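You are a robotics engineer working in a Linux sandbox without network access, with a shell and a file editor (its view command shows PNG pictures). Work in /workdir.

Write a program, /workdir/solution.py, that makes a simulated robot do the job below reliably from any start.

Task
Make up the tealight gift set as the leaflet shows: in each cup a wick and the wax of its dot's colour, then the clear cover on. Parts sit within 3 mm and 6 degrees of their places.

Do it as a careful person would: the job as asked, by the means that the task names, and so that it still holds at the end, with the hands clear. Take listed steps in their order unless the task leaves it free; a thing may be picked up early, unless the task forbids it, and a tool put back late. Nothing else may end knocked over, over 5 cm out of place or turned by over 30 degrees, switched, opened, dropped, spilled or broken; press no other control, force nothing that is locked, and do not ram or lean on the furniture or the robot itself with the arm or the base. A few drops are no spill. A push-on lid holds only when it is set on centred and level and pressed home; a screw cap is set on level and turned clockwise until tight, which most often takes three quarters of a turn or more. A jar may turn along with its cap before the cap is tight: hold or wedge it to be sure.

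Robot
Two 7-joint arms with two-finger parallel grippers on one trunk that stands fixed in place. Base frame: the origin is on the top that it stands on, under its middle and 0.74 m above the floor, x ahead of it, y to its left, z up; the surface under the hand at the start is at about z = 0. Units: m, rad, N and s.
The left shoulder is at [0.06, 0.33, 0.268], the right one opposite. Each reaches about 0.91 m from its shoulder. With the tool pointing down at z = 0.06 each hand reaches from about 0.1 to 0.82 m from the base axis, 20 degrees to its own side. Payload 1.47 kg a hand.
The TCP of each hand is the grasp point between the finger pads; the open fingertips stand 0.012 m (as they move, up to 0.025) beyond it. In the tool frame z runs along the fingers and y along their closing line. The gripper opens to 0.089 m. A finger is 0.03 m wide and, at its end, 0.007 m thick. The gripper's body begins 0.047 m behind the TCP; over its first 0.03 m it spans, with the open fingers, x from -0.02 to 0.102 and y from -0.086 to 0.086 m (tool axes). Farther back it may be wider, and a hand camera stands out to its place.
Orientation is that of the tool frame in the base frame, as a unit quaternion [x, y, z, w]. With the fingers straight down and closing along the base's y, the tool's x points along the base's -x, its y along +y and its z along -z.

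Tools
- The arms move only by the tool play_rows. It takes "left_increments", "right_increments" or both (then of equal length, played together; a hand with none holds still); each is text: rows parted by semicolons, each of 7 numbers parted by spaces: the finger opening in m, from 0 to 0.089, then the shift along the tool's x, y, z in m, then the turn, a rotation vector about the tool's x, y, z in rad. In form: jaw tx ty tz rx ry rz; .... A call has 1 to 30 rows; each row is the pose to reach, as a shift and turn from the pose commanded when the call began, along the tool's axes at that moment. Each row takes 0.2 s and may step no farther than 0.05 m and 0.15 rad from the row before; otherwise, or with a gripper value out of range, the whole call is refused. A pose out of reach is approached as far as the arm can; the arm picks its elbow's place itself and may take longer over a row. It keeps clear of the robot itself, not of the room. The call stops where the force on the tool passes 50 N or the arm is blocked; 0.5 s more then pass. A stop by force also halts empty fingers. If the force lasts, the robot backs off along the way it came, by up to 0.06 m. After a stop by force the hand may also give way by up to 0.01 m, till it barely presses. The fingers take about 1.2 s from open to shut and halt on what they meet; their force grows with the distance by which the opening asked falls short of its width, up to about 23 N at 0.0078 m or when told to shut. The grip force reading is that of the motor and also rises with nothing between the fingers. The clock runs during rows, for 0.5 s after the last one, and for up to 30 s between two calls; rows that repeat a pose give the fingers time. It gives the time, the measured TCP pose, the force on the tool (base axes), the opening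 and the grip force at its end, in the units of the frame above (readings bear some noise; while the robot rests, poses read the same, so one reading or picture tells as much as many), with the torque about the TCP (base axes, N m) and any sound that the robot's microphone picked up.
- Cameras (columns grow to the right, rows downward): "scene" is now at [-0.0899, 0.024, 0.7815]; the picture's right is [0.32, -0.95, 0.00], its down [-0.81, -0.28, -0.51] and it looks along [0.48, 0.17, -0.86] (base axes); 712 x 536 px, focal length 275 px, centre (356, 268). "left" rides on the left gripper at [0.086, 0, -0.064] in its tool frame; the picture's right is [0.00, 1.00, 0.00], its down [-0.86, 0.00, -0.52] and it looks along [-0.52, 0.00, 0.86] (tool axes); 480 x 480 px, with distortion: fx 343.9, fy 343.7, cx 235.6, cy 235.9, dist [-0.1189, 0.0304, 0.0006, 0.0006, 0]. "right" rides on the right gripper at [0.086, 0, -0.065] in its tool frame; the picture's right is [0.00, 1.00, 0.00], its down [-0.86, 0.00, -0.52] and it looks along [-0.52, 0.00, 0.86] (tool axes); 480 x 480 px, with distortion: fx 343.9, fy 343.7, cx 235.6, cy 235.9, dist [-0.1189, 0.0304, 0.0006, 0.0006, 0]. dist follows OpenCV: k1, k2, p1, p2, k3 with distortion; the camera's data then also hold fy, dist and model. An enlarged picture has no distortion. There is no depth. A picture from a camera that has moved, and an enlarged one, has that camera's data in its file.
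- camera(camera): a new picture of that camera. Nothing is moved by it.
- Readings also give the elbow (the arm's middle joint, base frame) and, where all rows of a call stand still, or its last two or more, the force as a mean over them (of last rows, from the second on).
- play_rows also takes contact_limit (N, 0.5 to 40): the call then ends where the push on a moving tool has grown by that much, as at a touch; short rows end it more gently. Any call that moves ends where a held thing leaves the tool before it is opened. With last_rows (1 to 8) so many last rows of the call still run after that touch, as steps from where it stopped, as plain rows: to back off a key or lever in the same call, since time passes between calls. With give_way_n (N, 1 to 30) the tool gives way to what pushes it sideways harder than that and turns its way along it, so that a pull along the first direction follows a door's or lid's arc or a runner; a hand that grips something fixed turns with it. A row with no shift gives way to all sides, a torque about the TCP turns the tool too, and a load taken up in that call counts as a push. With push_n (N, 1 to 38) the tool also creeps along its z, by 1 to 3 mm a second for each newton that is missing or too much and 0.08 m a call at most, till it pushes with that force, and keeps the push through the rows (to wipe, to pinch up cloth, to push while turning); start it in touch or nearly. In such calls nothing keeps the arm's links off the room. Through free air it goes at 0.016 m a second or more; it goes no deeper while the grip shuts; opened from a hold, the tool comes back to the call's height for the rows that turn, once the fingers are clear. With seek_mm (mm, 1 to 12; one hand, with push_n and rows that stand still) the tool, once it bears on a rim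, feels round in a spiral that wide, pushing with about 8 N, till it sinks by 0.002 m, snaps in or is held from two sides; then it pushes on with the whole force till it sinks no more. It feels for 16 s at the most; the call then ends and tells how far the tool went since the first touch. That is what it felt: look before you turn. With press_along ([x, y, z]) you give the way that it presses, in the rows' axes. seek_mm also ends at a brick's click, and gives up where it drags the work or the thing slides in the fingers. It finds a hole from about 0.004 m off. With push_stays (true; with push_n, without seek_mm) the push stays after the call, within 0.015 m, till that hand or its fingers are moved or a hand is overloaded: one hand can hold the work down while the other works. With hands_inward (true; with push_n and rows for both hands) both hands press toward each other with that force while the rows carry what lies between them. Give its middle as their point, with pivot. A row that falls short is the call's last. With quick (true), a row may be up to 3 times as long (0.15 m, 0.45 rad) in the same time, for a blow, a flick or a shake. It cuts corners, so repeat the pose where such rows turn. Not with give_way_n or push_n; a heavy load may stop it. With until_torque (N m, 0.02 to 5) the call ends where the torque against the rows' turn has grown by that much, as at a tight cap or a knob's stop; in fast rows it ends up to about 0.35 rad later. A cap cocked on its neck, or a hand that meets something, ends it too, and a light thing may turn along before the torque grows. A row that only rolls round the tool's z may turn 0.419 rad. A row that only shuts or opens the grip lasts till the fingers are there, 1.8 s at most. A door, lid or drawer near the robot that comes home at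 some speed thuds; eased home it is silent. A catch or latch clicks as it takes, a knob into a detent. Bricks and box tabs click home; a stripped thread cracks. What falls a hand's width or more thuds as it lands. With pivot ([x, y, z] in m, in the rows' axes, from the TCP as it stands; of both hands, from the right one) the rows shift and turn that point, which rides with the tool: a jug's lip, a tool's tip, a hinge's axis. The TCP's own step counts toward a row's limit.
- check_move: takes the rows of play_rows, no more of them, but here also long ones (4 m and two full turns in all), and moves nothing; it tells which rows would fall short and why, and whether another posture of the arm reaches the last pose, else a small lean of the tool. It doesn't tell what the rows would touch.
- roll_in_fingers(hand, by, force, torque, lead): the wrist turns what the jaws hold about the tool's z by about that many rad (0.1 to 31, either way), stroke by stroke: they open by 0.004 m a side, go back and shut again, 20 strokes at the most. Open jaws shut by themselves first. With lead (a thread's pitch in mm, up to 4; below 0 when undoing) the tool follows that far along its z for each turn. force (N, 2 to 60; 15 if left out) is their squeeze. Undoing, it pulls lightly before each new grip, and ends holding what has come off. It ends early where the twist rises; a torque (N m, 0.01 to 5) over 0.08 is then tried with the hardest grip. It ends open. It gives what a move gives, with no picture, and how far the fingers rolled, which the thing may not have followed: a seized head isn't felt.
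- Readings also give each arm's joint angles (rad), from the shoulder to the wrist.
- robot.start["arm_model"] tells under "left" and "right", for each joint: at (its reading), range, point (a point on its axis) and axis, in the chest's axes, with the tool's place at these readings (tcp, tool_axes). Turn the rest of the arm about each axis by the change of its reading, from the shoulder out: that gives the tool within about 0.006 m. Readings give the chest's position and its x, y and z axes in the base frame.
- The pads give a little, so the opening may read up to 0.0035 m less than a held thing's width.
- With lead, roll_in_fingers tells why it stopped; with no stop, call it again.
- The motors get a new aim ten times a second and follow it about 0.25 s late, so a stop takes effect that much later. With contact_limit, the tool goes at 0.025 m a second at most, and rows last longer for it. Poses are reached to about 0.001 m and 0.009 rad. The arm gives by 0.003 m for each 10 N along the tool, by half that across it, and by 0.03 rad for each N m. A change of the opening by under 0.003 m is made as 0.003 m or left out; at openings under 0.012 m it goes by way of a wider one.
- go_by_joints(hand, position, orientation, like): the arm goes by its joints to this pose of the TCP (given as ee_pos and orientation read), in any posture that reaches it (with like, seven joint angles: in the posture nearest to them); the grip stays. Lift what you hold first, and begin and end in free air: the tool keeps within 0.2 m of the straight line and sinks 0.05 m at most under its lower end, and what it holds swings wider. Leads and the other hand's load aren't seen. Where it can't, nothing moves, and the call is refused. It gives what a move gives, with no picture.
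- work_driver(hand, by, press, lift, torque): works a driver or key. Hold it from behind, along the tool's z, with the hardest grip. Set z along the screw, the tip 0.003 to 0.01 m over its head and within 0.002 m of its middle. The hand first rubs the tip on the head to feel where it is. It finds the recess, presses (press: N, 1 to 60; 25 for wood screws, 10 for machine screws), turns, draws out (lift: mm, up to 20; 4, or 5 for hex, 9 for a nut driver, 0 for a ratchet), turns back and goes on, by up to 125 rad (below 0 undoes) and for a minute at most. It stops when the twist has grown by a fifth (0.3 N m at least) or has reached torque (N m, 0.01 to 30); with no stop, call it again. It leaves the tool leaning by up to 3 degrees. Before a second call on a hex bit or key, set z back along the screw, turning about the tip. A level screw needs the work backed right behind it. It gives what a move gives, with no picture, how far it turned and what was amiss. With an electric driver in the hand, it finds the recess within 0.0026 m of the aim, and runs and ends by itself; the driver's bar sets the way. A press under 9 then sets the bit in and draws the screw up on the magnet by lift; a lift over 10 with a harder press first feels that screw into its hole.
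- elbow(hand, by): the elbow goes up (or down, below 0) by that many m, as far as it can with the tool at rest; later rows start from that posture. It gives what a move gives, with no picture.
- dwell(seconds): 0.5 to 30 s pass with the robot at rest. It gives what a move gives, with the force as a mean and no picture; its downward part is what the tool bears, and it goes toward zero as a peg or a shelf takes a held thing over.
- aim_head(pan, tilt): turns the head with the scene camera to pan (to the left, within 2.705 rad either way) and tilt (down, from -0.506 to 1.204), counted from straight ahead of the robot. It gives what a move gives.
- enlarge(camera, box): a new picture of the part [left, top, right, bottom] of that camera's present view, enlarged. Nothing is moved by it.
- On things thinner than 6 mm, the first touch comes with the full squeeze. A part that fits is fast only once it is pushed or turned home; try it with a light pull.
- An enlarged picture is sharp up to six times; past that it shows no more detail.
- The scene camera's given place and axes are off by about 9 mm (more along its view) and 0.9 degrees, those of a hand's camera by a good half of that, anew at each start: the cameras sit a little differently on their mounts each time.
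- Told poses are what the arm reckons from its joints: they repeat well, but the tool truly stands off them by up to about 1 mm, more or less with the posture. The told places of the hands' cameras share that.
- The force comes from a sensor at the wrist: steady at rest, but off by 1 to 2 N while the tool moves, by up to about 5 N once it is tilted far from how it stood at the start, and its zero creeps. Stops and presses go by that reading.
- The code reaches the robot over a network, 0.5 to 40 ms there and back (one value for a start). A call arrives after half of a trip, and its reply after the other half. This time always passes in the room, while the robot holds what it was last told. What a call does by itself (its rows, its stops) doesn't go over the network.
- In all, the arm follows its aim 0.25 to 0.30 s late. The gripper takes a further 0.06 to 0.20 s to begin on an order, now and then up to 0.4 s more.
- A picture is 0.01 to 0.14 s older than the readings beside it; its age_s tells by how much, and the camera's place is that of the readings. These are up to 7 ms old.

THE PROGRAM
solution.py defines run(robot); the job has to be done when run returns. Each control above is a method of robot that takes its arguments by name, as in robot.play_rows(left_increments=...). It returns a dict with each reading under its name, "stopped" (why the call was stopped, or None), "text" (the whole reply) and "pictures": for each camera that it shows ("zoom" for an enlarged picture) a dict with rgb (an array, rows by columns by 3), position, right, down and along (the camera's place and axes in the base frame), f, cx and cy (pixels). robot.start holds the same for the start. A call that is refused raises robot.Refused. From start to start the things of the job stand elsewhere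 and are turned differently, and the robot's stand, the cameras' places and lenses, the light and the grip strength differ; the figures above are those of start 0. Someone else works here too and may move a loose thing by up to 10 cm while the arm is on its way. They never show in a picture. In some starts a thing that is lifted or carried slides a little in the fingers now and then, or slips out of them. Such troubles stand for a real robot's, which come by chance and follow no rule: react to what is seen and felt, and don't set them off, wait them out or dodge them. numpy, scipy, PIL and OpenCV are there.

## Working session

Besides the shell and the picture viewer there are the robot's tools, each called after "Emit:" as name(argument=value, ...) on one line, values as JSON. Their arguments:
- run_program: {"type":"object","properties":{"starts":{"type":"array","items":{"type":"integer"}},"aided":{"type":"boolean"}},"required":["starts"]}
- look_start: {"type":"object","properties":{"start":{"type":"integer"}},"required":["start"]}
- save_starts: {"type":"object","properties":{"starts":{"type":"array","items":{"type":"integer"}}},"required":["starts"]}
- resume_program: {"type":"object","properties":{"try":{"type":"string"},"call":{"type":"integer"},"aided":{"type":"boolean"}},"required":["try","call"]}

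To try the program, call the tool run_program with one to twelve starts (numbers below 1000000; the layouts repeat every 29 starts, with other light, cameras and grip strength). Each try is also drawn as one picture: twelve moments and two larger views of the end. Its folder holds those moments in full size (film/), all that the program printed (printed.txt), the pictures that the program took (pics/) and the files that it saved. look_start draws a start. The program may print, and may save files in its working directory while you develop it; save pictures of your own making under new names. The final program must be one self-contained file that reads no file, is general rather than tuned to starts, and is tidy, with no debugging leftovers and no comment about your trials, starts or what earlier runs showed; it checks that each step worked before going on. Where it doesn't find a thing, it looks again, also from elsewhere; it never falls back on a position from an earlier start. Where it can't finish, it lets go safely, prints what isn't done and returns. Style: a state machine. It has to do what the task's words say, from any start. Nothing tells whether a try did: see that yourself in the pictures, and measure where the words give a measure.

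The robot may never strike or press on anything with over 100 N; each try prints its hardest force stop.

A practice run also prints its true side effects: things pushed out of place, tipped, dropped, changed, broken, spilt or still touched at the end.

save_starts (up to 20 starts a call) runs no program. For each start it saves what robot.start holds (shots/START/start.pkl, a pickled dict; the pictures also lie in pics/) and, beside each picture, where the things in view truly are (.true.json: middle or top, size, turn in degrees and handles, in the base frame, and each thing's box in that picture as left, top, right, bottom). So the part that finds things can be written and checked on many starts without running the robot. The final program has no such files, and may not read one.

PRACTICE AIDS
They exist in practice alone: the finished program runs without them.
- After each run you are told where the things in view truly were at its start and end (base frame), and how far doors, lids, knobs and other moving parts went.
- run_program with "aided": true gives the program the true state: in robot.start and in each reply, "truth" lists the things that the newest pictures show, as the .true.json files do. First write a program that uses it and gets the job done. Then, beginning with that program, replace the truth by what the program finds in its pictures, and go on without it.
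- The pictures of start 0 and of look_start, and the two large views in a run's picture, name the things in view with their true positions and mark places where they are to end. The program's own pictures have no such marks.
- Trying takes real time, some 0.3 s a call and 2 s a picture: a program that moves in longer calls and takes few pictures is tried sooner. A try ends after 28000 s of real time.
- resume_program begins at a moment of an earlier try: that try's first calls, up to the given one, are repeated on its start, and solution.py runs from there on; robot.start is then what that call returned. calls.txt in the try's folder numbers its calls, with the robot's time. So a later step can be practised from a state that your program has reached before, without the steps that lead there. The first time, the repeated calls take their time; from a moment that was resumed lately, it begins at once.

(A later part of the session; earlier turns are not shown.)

View /workdir/runs/010_start13/film.png

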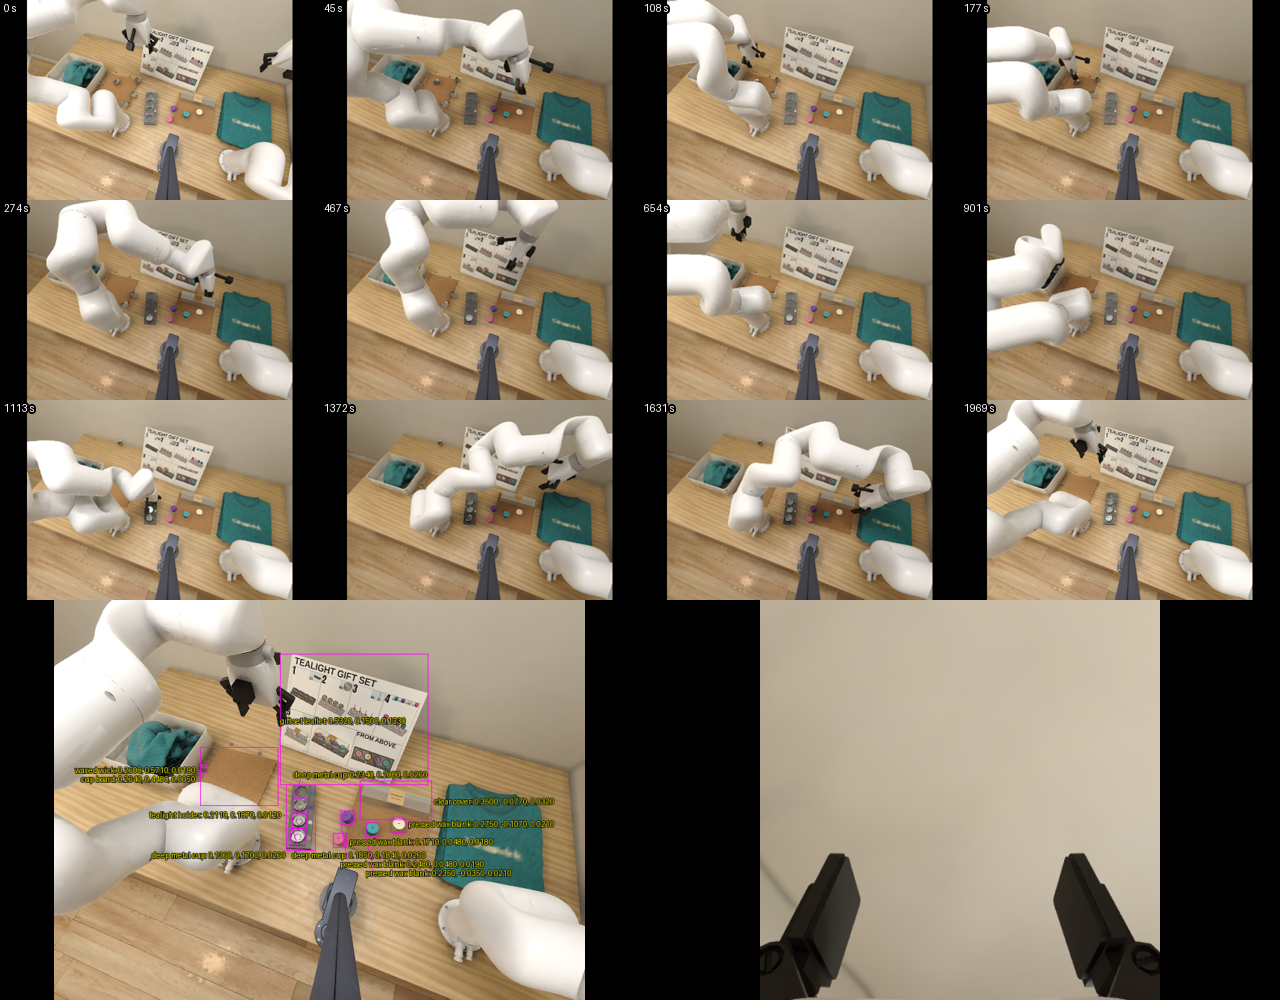

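```bash
cd /workdir && wc -l src/*.py && cat src/a_head.py src/b_view.py src/c_holder.py
```

```text
  147 src/a_head.py
  183 src/b_view.py
  106 src/c_holder.py
  185 src/d_parts.py
  134 src/e_edges.py
   79 src/f_wicks.py
  191 src/g_room.py
  126 src/k_arm.py
  274 src/l_plan.py
  393 src/m_machine.py
 1818 total
"""Makes up the tealight gift set: four cups, four wicks, four waxes, then the clear cover.

The left hand does the work and finds everything with its own camera, whose mount is
calibrated on the holder. Lengths are in metres, in the base frame unless noted.
"""
from collections import Counter
from copy import copy
from dataclasses import dataclass, field, replace
from functools import cached_property, partial
from itertools import combinations, product

import cv2
import numpy as np
from scipy import ndimage
from scipy.optimize import least_squares
from scipy.spatial.transform import Rotation

UP = np.array([0.0, 0.0, 1.0])

# Holder, in its own frame: x along the row of pockets, the dots on the -y side.
POCKET_X = 0.051 * (np.arange(4) - 1.5)
POCKET_RADIUS, POCKET_EDGE, POCKET_FLOOR = 0.0211, 0.0223, 0.016
DOT_Y, DOT_RADIUS, DOT_TOP = -0.0344, 0.0065, 0.016
BASE_OUTLINE, LEDGE_TOP = (0.110, -0.0418, 0.0319), 0.015
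PLATFORM_OUTLINE, PLATFORM_TOP = (0.102, -0.024, 0.024), 0.0236

# Parts: half width and height. A wax goes by the name of its colour.
WAXES = ("pink", "purple", "teal", "cream")
SIZES = {"cup": (0.02035, 0.019), "wick": (0.00725, 0.038), "cover": (0.0268, 0.046),
         **{colour: (0.018, 0.024) for colour in WAXES}}
CUP_MOUTH, CUP_FLOOR, CHAMFER = 0.0193, 0.003, 0.001
STEM_RADIUS, DISC_HEIGHT, HOLE_RADIUS = 0.0012, 0.0015, 0.002
COVER_HALF_LENGTH, LABEL_HALF_LENGTH = 0.1045, 0.025
BOARD_TOP = 0.009

WORK_AREA = np.array([[0.05, -0.40], [0.64, 0.80]])


# ---------------------------------------------------------------- geometry

def unit(v):
    return v / np.maximum(np.linalg.norm(v, axis=-1, keepdims=True), 1e-12)


def wrap(angle):
    return (angle + np.pi) % (2 * np.pi) - np.pi


def rot(axis, angle):
    v = np.zeros(np.shape(angle) + (3,))
    v[..., "xyz".index(axis)] = angle
    return Rotation.from_rotvec(v).as_matrix()


def turn(rotvec):
    return Rotation.from_rotvec(rotvec).as_matrix()


def grid(*ranges):
    return np.stack(np.meshgrid(*ranges, indexing="ij"), -1).reshape(-1, len(ranges))


def circle(centre, radius, count):
    """Points and tangents of a level circle."""
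    a = np.linspace(0, 2 * np.pi, count, endpoint=False)
    return centre + radius * np.c_[np.cos(a), np.sin(a), 0 * a], np.c_[-np.sin(a), np.cos(a), 0 * a]


def segment(a, b, count):
    a, b = np.array(a, float), np.array(b, float)
    return a + (b - a) * np.linspace(0.06, 0.94, count)[:, None], np.tile(unit(b - a), (count, 1))


def rectangle(half_x, y0, y1, z):
    c = [(-half_x, y0, z), (half_x, y0, z), (half_x, y1, z), (-half_x, y1, z)]
    return join(segment(c[i], c[(i + 1) % 4], 12 if i % 2 else 28) for i in range(4))


def join(curves):
    return tuple(np.concatenate(part) for part in zip(*curves))


def frame_of(pose):
    """Origin and axes of a flat thing at the pose (x, y, yaw), or (x, y, yaw, z)."""
    cos, sin = np.cos(pose[2]), np.sin(pose[2])
    return np.array([pose[0], pose[1], sum(pose[3:])]), np.array([[cos, -sin, 0], [sin, cos, 0], [0, 0, 1]])


def placed(pose, points):
    origin, axes = frame_of(pose)
    return np.asarray(points) @ axes.T + origin


def local(pose, points):
    origin, axes = frame_of(pose)
    return (points - origin) @ axes


def upright_along(axis):
    """The least turn that takes UP to each axis."""
    tilt = np.arccos(np.clip(axis[..., 2:], -1, 1))
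    return turn(unit(np.cross(UP, axis) + [1e-9, 0, 0]) * tilt)


def tilted(tilts, count):
    """Axes of a part at each tilt, toward `count` directions."""
    tilt, way = grid(tilts, np.linspace(0, 2 * np.pi, count, endpoint=False)).T
    return upright_along(np.c_[np.sin(tilt) * np.cos(way), np.sin(tilt) * np.sin(way), np.cos(tilt)])


@dataclass(eq=False)
class Part:
    """A part's pose: the middle of its underside, and axes with z its up and x the cover's length."""
    kind: str
    foot: np.ndarray
    axes: np.ndarray = field(default_factory=lambda: np.eye(3))
    score: float = 0.0

    @property
    def up(self):
        return self.axes[:, 2]

    @property
    def tilt(self):
        return np.arccos(np.clip(self.up[2], -1, 1))

    @property
    def top(self):
        return self.foot + self.up * SIZES[self.kind][1]

    @property
    def middle(self):
        return (self.foot + self.top) / 2

    def out_of(self, place, axes):
        """The same part, taken from the frame (place, axes) into the frame that this is given in."""
        return replace(self, foot=place + axes @ self.foot, axes=axes @ self.axes)

    def into(self, place, axes):
        return replace(self, foot=(self.foot - place) @ axes, axes=axes.T @ self.axes)


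def foot_height(kind, rise):
    """Height of the foot over a part's lowest point; `rise` is the upward share of its axis."""
    radius, height = SIZES[kind]
    lean = np.sqrt(np.maximum(1 - rise ** 2, 0))
    return np.maximum(radius * lean, (STEM_RADIUS if kind == "wick" else radius) * lean - height * rise)


# ---------------------------------------------------------------- pictures

PALENESS = np.float32([-6, -6, 3])


class View:
    """A picture of the hand camera. `mount` is the shared correction of the camera's told pose."""

    def __init__(self, picture, mount, tool=None):
        self.rgb, self.mount = picture["rgb"], mount
        self.told_place = np.array(picture["position"], float)
        self.told_axes = Rotation.from_matrix(
            np.column_stack([picture["right"], picture["down"], picture["along"]])).as_matrix()
        self.focal = np.array([picture["f"], picture.get("fy", picture["f"])], float)
        self.middle = np.array([picture["cx"], picture["cy"]], float)
        self.dist = np.array(picture.get("dist", np.zeros(5)), float)
        self.size = np.array(self.rgb.shape[1::-1])

    @property
    def place(self):
        return self.told_place + self.told_axes @ self.mount[:3]

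    @property
    def axes(self):
        return self.told_axes @ turn(self.mount[3:])

    def within(self, place, axes):
        """The same view, with its camera given in the frame (place, axes)."""
        view = copy(self)
        view.told_place, view.told_axes = (self.told_place - place) @ axes, axes.T @ self.told_axes
        return view

    def without(self, points):
        """The same view, with the hull of these points counted as hidden."""
        view = copy(self)
        hull = cv2.convexHull(self.project(points).astype(np.int32))
        view.open = cv2.fillConvexPoly(self.open.copy(), hull, 0)
        return view

    def whole(self):
        """The same view, with nothing counted as hidden."""
        view = copy(self)
        view.open = np.ones_like(self.open)
        return view

    @cached_property
    def tones(self):
        """Per pixel log R/G and log G/B, which shadows leave alone, and log brightness."""
        r, g, b = cv2.split(np.log(cv2.GaussianBlur(self.rgb.astype(np.float32), (0, 0), 0.7) + 4))
        return cv2.merge([r - g, g - b, (r + g + b) / 3])

    @cached_property
    def warmth(self):
        return self.tones[..., 0] + self.tones[..., 1]

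    @cached_property
    def tint(self):
        """About 0 for wood, cork, grey and cream; high for pink and purple, low for teal."""
        return self.tones[..., 0] - 0.6 * self.tones[..., 1]

    @cached_property
    def light(self):
        return self.tones[..., 2].copy()

    @cached_property
    def paleness(self):
        return self.tones @ PALENESS

    @cached_property
    def hues(self):
        return hue_of(self.tones)

    def project(self, points):
        q = (points - self.place) @ self.axes
        xy = np.clip(q[..., :2] / np.maximum(q[..., 2:], 1e-3), -1.3, 1.3)
        if self.dist.any():
            k1, k2, p1, p2, k3 = self.dist
            x, y = xy[..., 0], xy[..., 1]
            r = x * x + y * y
            gain = 1 + r * (k1 + r * (k2 + r * k3))
            xy = np.stack([x * gain + 2 * p1 * x * y + p2 * (r + 2 * x * x),
                           y * gain + 2 * p2 * x * y + p1 * (r + 2 * y * y)], -1)
        return xy * self.focal + self.middle

    def on_level(self, pixels, z):
        """Where the pixels' rays meet the level z."""
        matrix = np.array([[self.focal[0], 0, self.middle[0]], [0, self.focal[1], self.middle[1]], [0, 0, 1]])
        xy = cv2.undistortPoints(np.array(pixels, float).reshape(-1, 1, 2), matrix, self.dist).reshape(-1, 2)
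        rays = np.c_[xy, np.ones(len(xy))] @ self.axes.T
        return self.place + rays * (z - self.place[2]) / np.minimum(rays[:, 2:], -1e-3)

    def scale(self, point):
        """Pixels per metre at a point."""
        return self.focal[0] / max((point - self.place) @ self.axes[:, 2], 0.02)

    @cached_property
    def table_scale(self):
        return self.scale(self.on_level(self.size / 2, 0.015)[0])

    def shows(self, pixels):
        return sample(self.open, pixels) > 0.99

    @cached_property
    def open(self):
        """1 where the scene shows, 0 where the black gripper may be in the way."""
        dark = (cv2.blur(self.rgb.max(2), (5, 5)) < 62).astype(np.uint8)
        disc = round_kernel(self.focal[0] / 31)
        return 1 - cv2.dilate(cv2.morphologyEx(dark, cv2.MORPH_OPEN, disc), disc).astype(np.float32)


def round_kernel(size):
    return cv2.getStructuringElement(cv2.MORPH_ELLIPSE, (int(size) | 1, int(size) | 1))


def hue_of(tones):
    """Index into WAXES of the strong colour that each tone shows, or -1."""
    u, v = tones[..., 0], tones[..., 1]
    return np.select([u < -0.2, (v < -0.07) & (u > 0.1) & (u + v > 0.03), (v < -0.1) & (u > 0.08)],
                     [2, 0, 1], -1).astype(np.int8)


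def sample(image, pixels):
    """Bilinear reading of an image, 0 outside it."""
    flat = np.asarray(pixels, np.float32).reshape(-1, 2)
    width = 1024
    padded = np.zeros((len(flat) // width + 1, width, 2), np.float32)
    padded.reshape(-1, 2)[:len(flat)] = flat
    values = cv2.remap(image, padded, None, cv2.INTER_LINEAR).reshape((-1,) + image.shape[2:])
    return values[:len(flat)].reshape(np.shape(pixels)[:-1] + image.shape[2:])


EDGE_GAIN = np.array([2.0, 2.0, 1.0])


def normals(view, points, tangents):
    """A curve's pixels, and its normals there: outward for a loop that runs anticlockwise as seen."""
    pixels = view.project(points)
    along = unit(view.project(points + 1e-4 * tangents) - pixels)
    return pixels, along[..., ::-1] * [-1, 1]


def nearest_edges(view, points, tangents, reach):
    """The strongest edge within `reach` (m) across a curve: its pixels, normals and which are sound."""
    pixels, across = normals(view, points, tangents)
    span = max(reach * view.scale(points.mean(0)), 1.75) + 1
    steps = np.arange(-span, span + 0.01, 0.25)
    probes = pixels[:, None] + across[:, None] * steps[:, None]
    slope = ndimage.gaussian_filter1d(sample(view.tones, probes), 2.5, axis=1, order=1, mode="nearest")
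    strength = 4 * np.linalg.norm(slope * EDGE_GAIN, axis=2)
    peak = strength[:, 3:-3].argmax(1) + 3
    before, at, after = (strength[np.arange(len(peak)), peak + k] for k in (-1, 0, 1))
    offset = steps[peak] + 0.125 * np.clip((before - after) / (before - 2 * at + after - 1e-9), -1, 1)
    sound = (at > 0.015) & (at >= before) & (at >= after) & view.shows(probes[:, [0, -1]]).all(1)
    return pixels + across * offset[:, None], across, sound


def fit_edges(views, curves, guess, reaches, prior=None):
    """Fits the parameters of curves(parameters, view) to the edges in the views.

    Returns them with the share of the visible curve that lies on an edge.
    """
    x = np.array(guess, float)
    share = 0.0
    for reach in reaches:
        found = []
        for view in views:
            points, tangents, visible = curves(x, view)
            pixels, across, sound = nearest_edges(view, points, tangents, reach)
            seen = visible & view.shows(view.project(points))
            found.append((pixels, across, sound & seen, seen, view.scale(points.mean(0))))

        def misses(y):
            return np.concatenate([((view.project(curves(y, view)[0]) - pixels) * across).sum(1)[used] / scale
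                                   for view, (pixels, across, used, _, scale) in zip(views, found)]) * 1000

        def residuals(y):
            return np.r_[misses(y), (y - x) * 3, prior(y) if prior else []]

        x = least_squares(residuals, x, loss="cauchy", f_scale=max(0.15, 250 * reach), x_scale=1e-3, max_nfev=6).x
        share = (np.abs(misses(x)) < 0.35).sum() / max(sum(f[3].sum() for f in found), 1)
    return x, share


# ---------------------------------------------------------------- the holder

DOTS = np.array([(x, DOT_Y, DOT_TOP) for x in POCKET_X])
POCKETS = np.array([(x, 0, POCKET_EDGE) for x in POCKET_X])


def coloured_dots(view):
    """The strongly coloured spots of a dot's size, as (hue index, point on the ledge's level)."""
    spots = []
    for hue in range(3):
        _, _, stats, middles = cv2.connectedComponentsWithStats((view.hues == hue).astype(np.uint8))
        for area, middle in zip(stats[1:, 4], middles[1:]):
            if area >= 15:
                point, right, below = view.on_level(middle + [[0, 0], [1, 0], [0, 1]], DOT_TOP)
                if 0.45 < area * np.cross(below - point, right - point)[2] / (np.pi * DOT_RADIUS ** 2) < 1.9:
                    spots.append((hue, point))
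    return spots


def holder_likeness(view, pose):
    """How well a view shows four dots on a grey strip with the grey platform behind it, up to 1."""
    grey = [(x, DOT_Y, LEDGE_TOP) for x in (-0.1, -0.063, -0.051, -0.039, 0, 0.039, 0.051, 0.063, 0.1)]
    grey += [(x, y, PLATFORM_TOP) for x in (-0.1, -0.051, 0, 0.051, 0.1) for y in (-0.02, 0.02)]
    pixels = view.project(placed(pose, np.vstack([DOTS, grey])))
    if not view.shows(pixels[:4]).all():
        return 0.0
    tones = sample(view.tones, pixels)
    strip = np.median(tones[4:13], 0)
    marked = np.linalg.norm(tones[:4] - strip, axis=1) > 0.18
    plain = (np.linalg.norm(tones[4:, :2] - strip[:2], axis=1) < 0.11)[view.shows(pixels[4:])]
    colours = len(set(hue_of(tones[:4])))
    return float(marked.all() and colours == 4 and np.abs(strip[:2]).sum() < 0.4) * plain.sum() / max(len(plain), 12)


def holder_guesses(view):
    """Poses of the holder that the dots in one view speak for, as (likeness, pose), best first."""
    guesses = []
    for (hue_a, a), (hue_b, b) in combinations(coloured_dots(view), 2):
        for i, j in product(range(4), repeat=2):
            gap = POCKET_X[j] - POCKET_X[i]
            if hue_a != hue_b and abs(gap) > 0.06 and abs(np.linalg.norm(b - a) / abs(gap) - 1) < 0.1:
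                yaw = np.arctan2(*((b - a) / gap)[1::-1])
                pose = np.r_[((a + b - rot("z", yaw) @ (DOTS[i] + DOTS[j])) / 2)[:2], yaw]
                guesses.append((holder_likeness(view, pose), pose))
    return sorted((g for g in guesses if g[0] > 0.55), key=lambda g: -g[0])


def find_holder(views):
    """The pose that most views agree on, or None."""
    guesses = [g for view in views for g in holder_guesses(view)[:3]]

    def support(guess):
        return guess[0] + sum(score for score, pose in guesses if np.linalg.norm(pose[:2] - guess[1][:2]) < 0.02
                              and abs(wrap(pose[2] - guess[1][2])) < 0.2)

    return max(guesses, key=support)[1] if guesses else None


def holder_curves(empty):
    """Points and tangents of the holder's edges in its own frame, given its empty pockets."""
    return join([circle(POCKETS[i], POCKET_RADIUS, 40) for i in empty] + [circle(dot, DOT_RADIUS, 24) for dot in DOTS]
                + [rectangle(*BASE_OUTLINE, LEDGE_TOP), rectangle(*PLATFORM_OUTLINE, PLATFORM_TOP)])


def track_holder(views, pose, empty, reach=0.0025):
    """The holder's pose (x, y, yaw, z) near a known one, and the share of its edges that was found."""
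    points, tangents = holder_curves(empty)
    for i in set(range(4)) - set(empty):
        filling = placed(pose, np.vstack([circle([POCKET_X[i], 0, z], 0.022, 12)[0] for z in (0.023, 0.04)]))
        views = [view.without(filling) for view in views]

    def curves(x, _):
        return placed(x, points), tangents @ rot("z", x[2]).T, np.ones(len(points), bool)

    return fit_edges(views, curves, pose, (reach, 0.0012, 0.0006, 0.0005), lambda x: x[3:] * 300)


def calibrate(views, mount, pose):
    """Fits the camera's mount (in place) and the holder's pose to views of the empty holder."""
    spots = []
    for view in views:
        for _, point in coloured_dots(view):
            gaps = np.linalg.norm(placed(pose, DOTS) - point, axis=1)
            if gaps.min() < 0.023:
                spots.append((view, gaps.argmin(), view.project(point)))

    def prior(x):
        return x[3:] / [0.02, 0.02, 0.03, 0.05, 0.05, 0.05]

    def dot_misses(x):
        mount[:] = x[3:]
        dots = placed(x[:3], DOTS)
        return np.concatenate([view.project(dots[i]) - pixel for view, i, pixel in spots] + [prior(x)])

    def curves(x, _):
        mount[:] = x[3:]
        points, tangents = shape
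        return placed(x[:3], points), tangents @ rot("z", x[2]).T, np.ones(len(points), bool)

    shape = holder_curves(range(4))
    x = least_squares(dot_misses, np.r_[pose, mount], loss="soft_l1", x_scale=1e-2).x
    x, share = fit_edges(views, curves, x, (0.002, 0.001, 0.0007), prior)
    mount[:] = x[3:]
    return x[:3], share
```

```bash
cd /workdir && cat src/d_parts.py src/e_edges.py
```

```text
# ---------------------------------------------------------------- finding cups and waxes

MAP_STEP = 0.0025
RANDOM = np.random.default_rng(0)


def table_cells(area, step=MAP_STEP):
    """A grid of table points (x, y) over the area [low corner, high corner]."""
    return np.stack(np.meshgrid(*(np.arange(a, b, step) for a, b in area.T), indexing="ij"), -1)


def flatten(view, image, cells, z):
    """An image of the view laid onto the level z, and where that is seen."""
    pixels = view.project(np.dstack([cells, np.full(cells.shape[:2], z)]))
    return sample(image, pixels), view.shows(pixels)


def mosaic(views, images, cells, z, wanted=True):
    """The mean of the views' images laid onto the level z; 0 where no view sees it."""
    total, count = np.zeros((2,) + cells.shape[:2], np.float32)
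    for view, image in zip(views, images):
        corners = view.on_level(grid([0, view.size[0]], [0, view.size[1]]), z)[:, :2]
        near = wanted & ((cells >= corners.min(0)) & (cells <= corners.max(0))).all(2)
        pixels = view.project(np.c_[cells[near], np.full(near.sum(), z)])
        seen = view.shows(pixels)
        total[near] += sample(image, pixels) * seen
        count[near] += seen
    return total / np.maximum(count, 1)


def peaks(scores, cells, spacing, least, count):
    best = (scores >= least) & (scores == ndimage.maximum_filter(scores, int(spacing / MAP_STEP) | 1))
    found = []
    for point in cells[best][np.argsort(-scores[best])]:
        if len(found) < count and all(np.linalg.norm(point - other) > spacing / 2 for other in found):
            found.append(point)
    return found


def evidence(view, kind):
    """An image that rises by 1 or more from the table to a part of this kind."""
    if kind in WAXES[:3]:
        return view.tint / (-0.25 if kind == "teal" else 0.25)
    return view.warmth / -0.14


def round_spots(views, kind, area, count):
    """Table points where the views show a round patch that may be this kind of part."""
    cells = table_cells(area)
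    radius = SIZES[kind][0]
    inner, outer = (radius - 0.008, radius + (0.007 if kind == "cup" else 0.012))
    total, weight = np.zeros((2,) + cells.shape[:2])
    for view in views:
        image = (view.hues == WAXES.index(kind)).astype(np.float32) if kind in WAXES[:3] else evidence(view, kind)
        flat, seen = flatten(view, image, cells, 0.023)
        if kind not in WAXES[:3]:
            seen &= np.abs(flatten(view, view.tint, cells, 0.023)[0]) < 0.2
        flat = np.where(seen, flat, np.nan)
        for way in circle(0, 1, 12)[0][:, :2] / MAP_STEP:
            inside, outside = (ndimage.shift(flat, np.round(-way * r), order=0, cval=np.nan) for r in (inner, outer))
            known = np.isfinite(inside + outside)
            total += np.where(known, np.clip(inside - outside, -1, 1), 0)
            weight += known
    return peaks(total / (weight + 4), cells, 0.03, 0.35, count)


def rims(kind, feet, axes, eye, count=24):
    """Points, tangents and visibility of the upper and lower rim of cylinders, each rim as far as it is outline."""
    radius, height = SIZES[kind]
    outward, along = (v @ axes.transpose(0, 2, 1) for v in circle(0, 1, count))
    up = axes[:, None, :, 2]
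    low = feet[:, None] + radius * outward + CHAMFER * up
    high = low + (height - CHAMFER - (kind in WAXES) * CHAMFER) * up
    side_seen = ((eye - low) * outward).sum(2) > 0
    return ((high, along, side_seen != (((eye - high) * up).sum(2) > 0)),
            (low, along, side_seen != (((eye - low) * up).sum(2) < 0)))


def outline_contrast(view, image, kind, feet, axes, gap):
    """Sum of the evidence's fall across each pose's outline, and the number of points seen."""
    high, low = rims(kind, feet, axes, view.place)
    if kind == "cup":
        facing = ((view.place - high[0][:, :1]) * axes[:, None, :, 2]).sum(2) > 0.03
        points, tangents, visible = high[0], high[1], np.broadcast_to(facing, high[2].shape)
    else:
        points, tangents, visible = (np.concatenate(pair, 1) for pair in zip(high, low))
    pixels, across = normals(view, points, tangents)
    across *= np.sign(((pixels - pixels.mean(1, keepdims=True)) * across).sum(2, keepdims=True))
    across *= gap * view.scale(feet[0])
    seen = visible & view.shows(pixels + across)
    fall = np.clip(sample(image, pixels - across) - sample(image, pixels + across), -1, 2.5)
    fall = np.where(fall > 1, 0.9 + 0.1 * fall, fall)
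    if kind not in WAXES[:3]:
        fall *= np.abs(sample(view.tint, pixels - 2 * across)) < 0.2
    return (fall * seen).sum(1), seen.sum(1)


def hole_darkness(view, feet, axes):
    """How clearly a wax's hole shows in the middle of its top, from 0 to 1; and whether it is in sight."""
    tops = feet + axes[:, :, 2] * SIZES["cream"][1]
    ring = view.project(tops[:, None] + circle(0, 0.006, 6)[0] @ axes.transpose(0, 2, 1))
    depth = sample(view.light, ring).min(1) - sample(view.light, view.project(tops))
    seen = view.shows(ring).all(1) & ((unit(view.place - tops) * axes[:, :, 2]).sum(1) > 0.3)
    return np.clip(depth / 0.6, 0, 1) * seen, seen


def blotchiness(views, part):
    """How uneven the light is over a part's top: low for a wax, high for the mirror inside a cup."""
    rings = np.array([circle(UP * SIZES[part.kind][1], r, 24)[0] for r in np.arange(0.005, 0.0151, 0.002)])
    steps = []
    for view in views:
        pixels = view.project(rings @ part.axes.T + part.foot)
        if view.shows(pixels).all() and unit(view.place - part.top) @ part.up > 0.4:
            steps.append(np.abs(np.diff(sample(view.light, pixels), 2, axis=0)).mean())
    return np.median(steps) if steps else np.nan


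def colour_at(views, point):
    """The name of the colour that the views show round a point; cream stands for any pale one."""
    pixels = [view.project(circle(point, 0.004, 8)[0]) for view in views]
    tones = np.concatenate([sample(view.tones, p)[view.shows(p)] for view, p in zip(views, pixels)])
    return WAXES[hue_of(np.median(tones, 0))] if len(tones) else None


def afloat(kind, feet, axes):
    """By how much poses sink into the table or hang above a board."""
    lowest = feet[:, 2] - foot_height(kind, axes[:, 2, 2])
    return np.maximum(np.abs(lowest - BOARD_TOP / 2) - BOARD_TOP / 2 - 0.0015, 0)


def climb(kind, score, feet, axes, rounds, pivot=0.7):
    """Random search for the best pose. Each round is (sampling gap, shift, turn) and keeps the best few."""
    lever = SIZES[kind][1] * pivot
    for gap, shift, twist in rounds:
        best = np.argsort(-score(feet, axes, gap))[:12].repeat(30)
        noise = RANDOM.normal(size=(2, len(best), 3)) * RANDOM.random((len(best), 1))
        noise[:, ::30] = 0
        held = feet[best] + axes[best, :, 2] * lever + noise[0] * shift
        axes = turn(noise[1] * twist) @ axes[best]
        feet = held - axes[:, :, 2] * lever
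    scores = score(feet, axes, rounds[-1][0])
    return Part(kind, feet[scores.argmax()], axes[scores.argmax()], scores.max())


def resting(kind, spot, reach, step, axes, pivot):
    """Poses on the table or on a board, with the point `pivot` of the way up the axis near the spot."""
    offsets = grid(*[np.arange(-reach, reach + 1e-6, step)] * 2, [0, BOARD_TOP])
    feet = -axes[:, :, 2] * SIZES[kind][1] * pivot + np.r_[spot, 0]
    feet[:, 2] = foot_height(kind, axes[:, 2, 2])
    return (feet[:, None] + offsets).reshape(-1, 3), axes.repeat(len(offsets), 0)


def facing_views(views, spot):
    """The few views that show most of a spot."""
    ring = circle(np.r_[spot, 0.02], 0.025, 8)[0]
    shown = [view.shows(view.project(ring)).sum() * view.scale(ring[0]) ** 0.5 for view in views]
    return [views[i] for i in np.argsort(shown)[::-1][:4] if shown[i] > 0.3 * max(shown)]


def fit_round(views, kind, spot):
    """The pose of a loose cup or wax near a spot, with a score of about 1 for a sure find."""
    views = facing_views(views, spot)
    if not views:
        return Part(kind, np.r_[spot, 0])
    images = [evidence(view, kind) for view in views]

    def score(feet, axes, gap):
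        fall, seen = np.sum([outline_contrast(view, image, kind, feet, axes, gap)
                             for view, image in zip(views, images)], 0)
        total = fall / (np.maximum(seen, 36) + 4)
        if kind != "cup":
            dark, seen = np.sum([hole_darkness(view, feet, axes) for view in views], 0)
            total *= 1 - min(0.0004 / gap, 0.4) * (1 - dark / np.maximum(seen, 1))
        return total - 40 * afloat(kind, feet, axes) - 0.03 * np.sqrt(np.abs(1 - axes[:, 2, 2]))

    axes = np.concatenate([[np.eye(3)], tilted([0.4], 8), tilted([np.pi / 2], 12)])
    feet, axes = resting(kind, spot, 0.009, 0.003, axes, 1 if kind == "cup" else 0.5)
    rounds = [(0.004, 0.003, 0.2), (0.003, 0.002, 0.15), (0.002, 0.0015, 0.1), (0.0015, 0.001, 0.06),
              (0.001, 0.0007, 0.04), (0.001, 0.0005, 0.03), (0.001, 0.0003, 0.02)]
    part = climb(kind, score, feet, axes, rounds)
    if kind in WAXES and colour_at(views, part.middle + UP * 0.012) != kind:
        part.score = 0.0
    return part


# ---------------------------------------------------------------- parts by their edges

def tube_sides(points, tangents, radius, eye):
    """The two outlines of a thin tube round a curve."""
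    offset = radius * unit(np.cross(tangents, points - eye))
    return [(points + sign * offset, tangents, np.ones(points.shape[:-1], bool)) for sign in (1, -1)]


def part_curves(kind, feet, axes, eye):
    """Points, tangents and visibility of the edges that parts at these poses show to the eye."""
    radius, height = SIZES[kind]
    facing = (((eye - feet) * axes[:, :, 2]).sum(1) > height)[:, None]

    def posed(curve, visible=True):
        points, tangents = (v @ axes.transpose(0, 2, 1) for v in curve)
        return points + feet[:, None], tangents, np.broadcast_to(visible, points.shape[:2])

    if kind == "cover":
        label = [segment((x, -radius, height), (x, radius, height), 16) for x in (-LABEL_HALF_LENGTH, LABEL_HALF_LENGTH)]
        return posed(join([rectangle(COVER_HALF_LENGTH, -radius, radius, height), *label]))
    if kind == "wick":
        disc = posed(circle(UP * DISC_HEIGHT / 2, radius - DISC_HEIGHT / 2, 24))
        outer, inner = tube_sides(*disc[:2], DISC_HEIGHT / 2, eye)
        above = (((eye - feet) * axes[:, :, 2]).sum(1) > 0)[:, None, None]
        stem = posed(segment(UP * 0.005, UP * height, 12))
        tip = posed((np.tile(UP * height, (3, 1)), np.tile(UP, (3, 1))))
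        sideways = unit(np.cross(tip[1], tip[0] - eye))
        end = tip[0] - tip[1] * STEM_RADIUS + unit(np.cross(tip[0] - eye, sideways)) * STEM_RADIUS
        return join_rows([(np.where(above, inner[0], outer[0]), *outer[1:]), (end, sideways, tip[2]),
                          *tube_sides(*stem[:2], STEM_RADIUS, eye)])
    high, low = rims(kind, feet, axes, eye, 48)
    if kind == "cup":
        return join_rows([(*high[:2], high[2] | facing), posed(circle(UP * height, CUP_MOUTH, 48), facing), low])
    outward = unit(high[0] - high[0].mean(1, keepdims=True))
    side_seen = ((eye - high[0]) * outward).sum(2) > 0
    bevel_seen = ((eye - high[0]) * (outward + axes[:, None, :, 2])).sum(2) > 0
    return join_rows([posed(circle(UP * height, radius - CHAMFER, 48), facing & (side_seen | ~bevel_seen)),
                      posed(circle(UP * height, HOLE_RADIUS, 16), facing), (*high[:2], bevel_seen), low])


def join_rows(curves):
    return tuple(np.concatenate(part, 1) for part in zip(*curves))


def edge_contrast(view, kind, feet, axes, gap):
    """Sum of the change of tone across each pose's edges, at most 1 a point, and the number of points seen."""
    points, tangents, visible = part_curves(kind, feet, axes, view.place)
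    pixels, across = normals(view, points, tangents)
    across *= gap * view.scale(feet[0])
    seen = visible & view.shows(pixels)
    change = np.linalg.norm((sample(view.tones, pixels + across) - sample(view.tones, pixels - across)) * EDGE_GAIN, axis=2)
    return (np.tanh(change / 0.25) * seen).sum(1), seen.sum(1)


def nudged(part, x, pivot):
    """A part shifted by x[:3] and turned by x[3:] about a pivot."""
    twist = turn(x[3:])
    return replace(part, foot=pivot + x[:3] + twist @ (part.foot - pivot), axes=twist @ part.axes)


def refine(views, part, reaches, stiffness):
    """A part's pose fitted to its edges; its score becomes the share of them that was found."""
    def curves(x, view):
        moved = nudged(part, x, part.top)
        return [v[0] for v in part_curves(part.kind, moved.foot[None], moved.axes[None], view.place)]

    x, share = fit_edges(views, curves, np.zeros(6), reaches, lambda x: x * stiffness)
    return replace(nudged(part, x, part.top), score=share)


def edge_likeness(views, kind, feet, axes, gap):
    change, seen = np.sum([edge_contrast(view, kind, feet, axes, gap) for view in views], 0)
    return change / (seen + 8)


def refit(views, guess, shift, twist):
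    """A part's pose by its edges alone, within about `shift` and `twist` of a guess."""
    def score(feet, axes, gap):
        strayed = np.linalg.norm(feet - guess.foot, axis=1) / shift + np.linalg.norm(axes[:, :, 2] - guess.up, axis=1) / twist
        return edge_likeness(views, guess.kind, feet, axes, gap) - 0.02 * strayed

    rounds = [(max(shift * k / 2, 0.0005), shift * k, twist * k) for k in (1, 0.6, 0.35, 0.2, 0.1)]
    found = climb(guess.kind, score, np.tile(guess.foot, (12, 1)), np.tile(guess.axes, (12, 1, 1)), rounds)
    fits = [refine(views, part, (0.0007, 0.0004, 0.0003), np.array([30, 30, 100, 2, 2, 2])) for part in (guess, found)]
    return max(fits, key=lambda part: score(part.foot[None], part.axes[None], 0.0004)[0])


def level_shift(view, part, reach):
    """The level shift that best lays a part on its edges in one view, and how much like it the view then looks."""
    best = np.zeros(3)
    for step, gap in ((reach / 5, 0.001), (reach / 15, 0.0005), (reach / 50, 0.0004)):
        shifts = best + grid(*[np.arange(-5, 6) * step] * 2, [0])
        scores = edge_likeness([view], part.kind, part.foot + shifts, np.tile(part.axes, (len(shifts), 1, 1)), gap)
        best = shifts[(scores - 8 * np.linalg.norm(shifts, axis=1)).argmax()]
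    return best, scores.max()


def fit_held(view, expected):
    """The pose of a part between the fingers, in the tool frame: it can only slide and swing in the pads' plane."""
    def scores(feet, axes, gap):
        strayed = np.linalg.norm((feet - expected.foot) * [2, 2, 1], axis=1) + 0.02 * np.linalg.norm(axes[:, :, 2] - expected.up, axis=1)
        return edge_likeness([view], expected.kind, feet, axes, gap) - 0.1 * np.sqrt(strayed / 0.01)

    steps = np.arange(-6, 6.1) * 0.0015
    swing = np.arange(-6, 6.1) * (0.02 if expected.kind == "cover" else 0.07)
    moves = grid(steps, [0], steps + 0.003, [0], swing, [0])
    twists = turn(moves[:, 3:])
    rough = scores(expected.top + moves[:, :3] + twists @ (expected.foot - expected.top), twists @ expected.axes, 0.0008)
    stiffness = np.array([200, 1000, 100, 20, 5, 20] if expected.kind == "wick" else [30, 30, 30, 20, 1, 1])

    def best_of(starts):
        fits = [refine([view], part, (0.0008, 0.0004, 0.0003), stiffness) for part in starts]
        return max(fits, key=lambda part: scores(part.foot[None], part.axes[None], 0.0003)[0] + part.score / 2)

    part = best_of([expected] + [nudged(expected, moves[i], expected.top) for i in np.argsort(-rough)[:2]])
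    ray = unit(part.top - view.place)
    return best_of(replace(part, foot=part.foot + ray * step) for step in (0, -0.003, 0.003))


def finger_offset(view, opening):
    """How far the half-open fingers stand off their told place, from a view given in the tool frame."""
    tip, points, outward = fingertip(opening), [], []
    for side, (y, z, way) in product((-1, 1), (((0.003, 0.006), (0.0019, 0.0019), (0, 1)), ((0.0062, 0.0062), (0.006, 0.017), (1, 0)),
                                               ((0.0118, 0.0118), (0.025, 0.036), (1, 0)))):
        points.append(segment(*((0.015, side * (opening / 2 + y[i]), tip - z[i]) for i in (0, 1)), 8)[0])
        outward.append(np.tile([0, side * way[0], way[1]], (8, 1)))
    points, outward, best = np.concatenate(points), np.concatenate(outward), np.zeros(3)
    for step in (0.001, 0.0004, 0.00015):
        offsets = best + grid(*[np.arange(-4, 5) * step] * 3)
        inner, outer = (sample(view.light, view.project(points + offsets[:, None] + k * (step + 0.0002) * outward)) for k in (-1, 1))
        best = offsets[(np.tanh(outer - inner).mean(1) - 3e3 * (offsets ** 2).sum(1)).argmax()]
    return best
```

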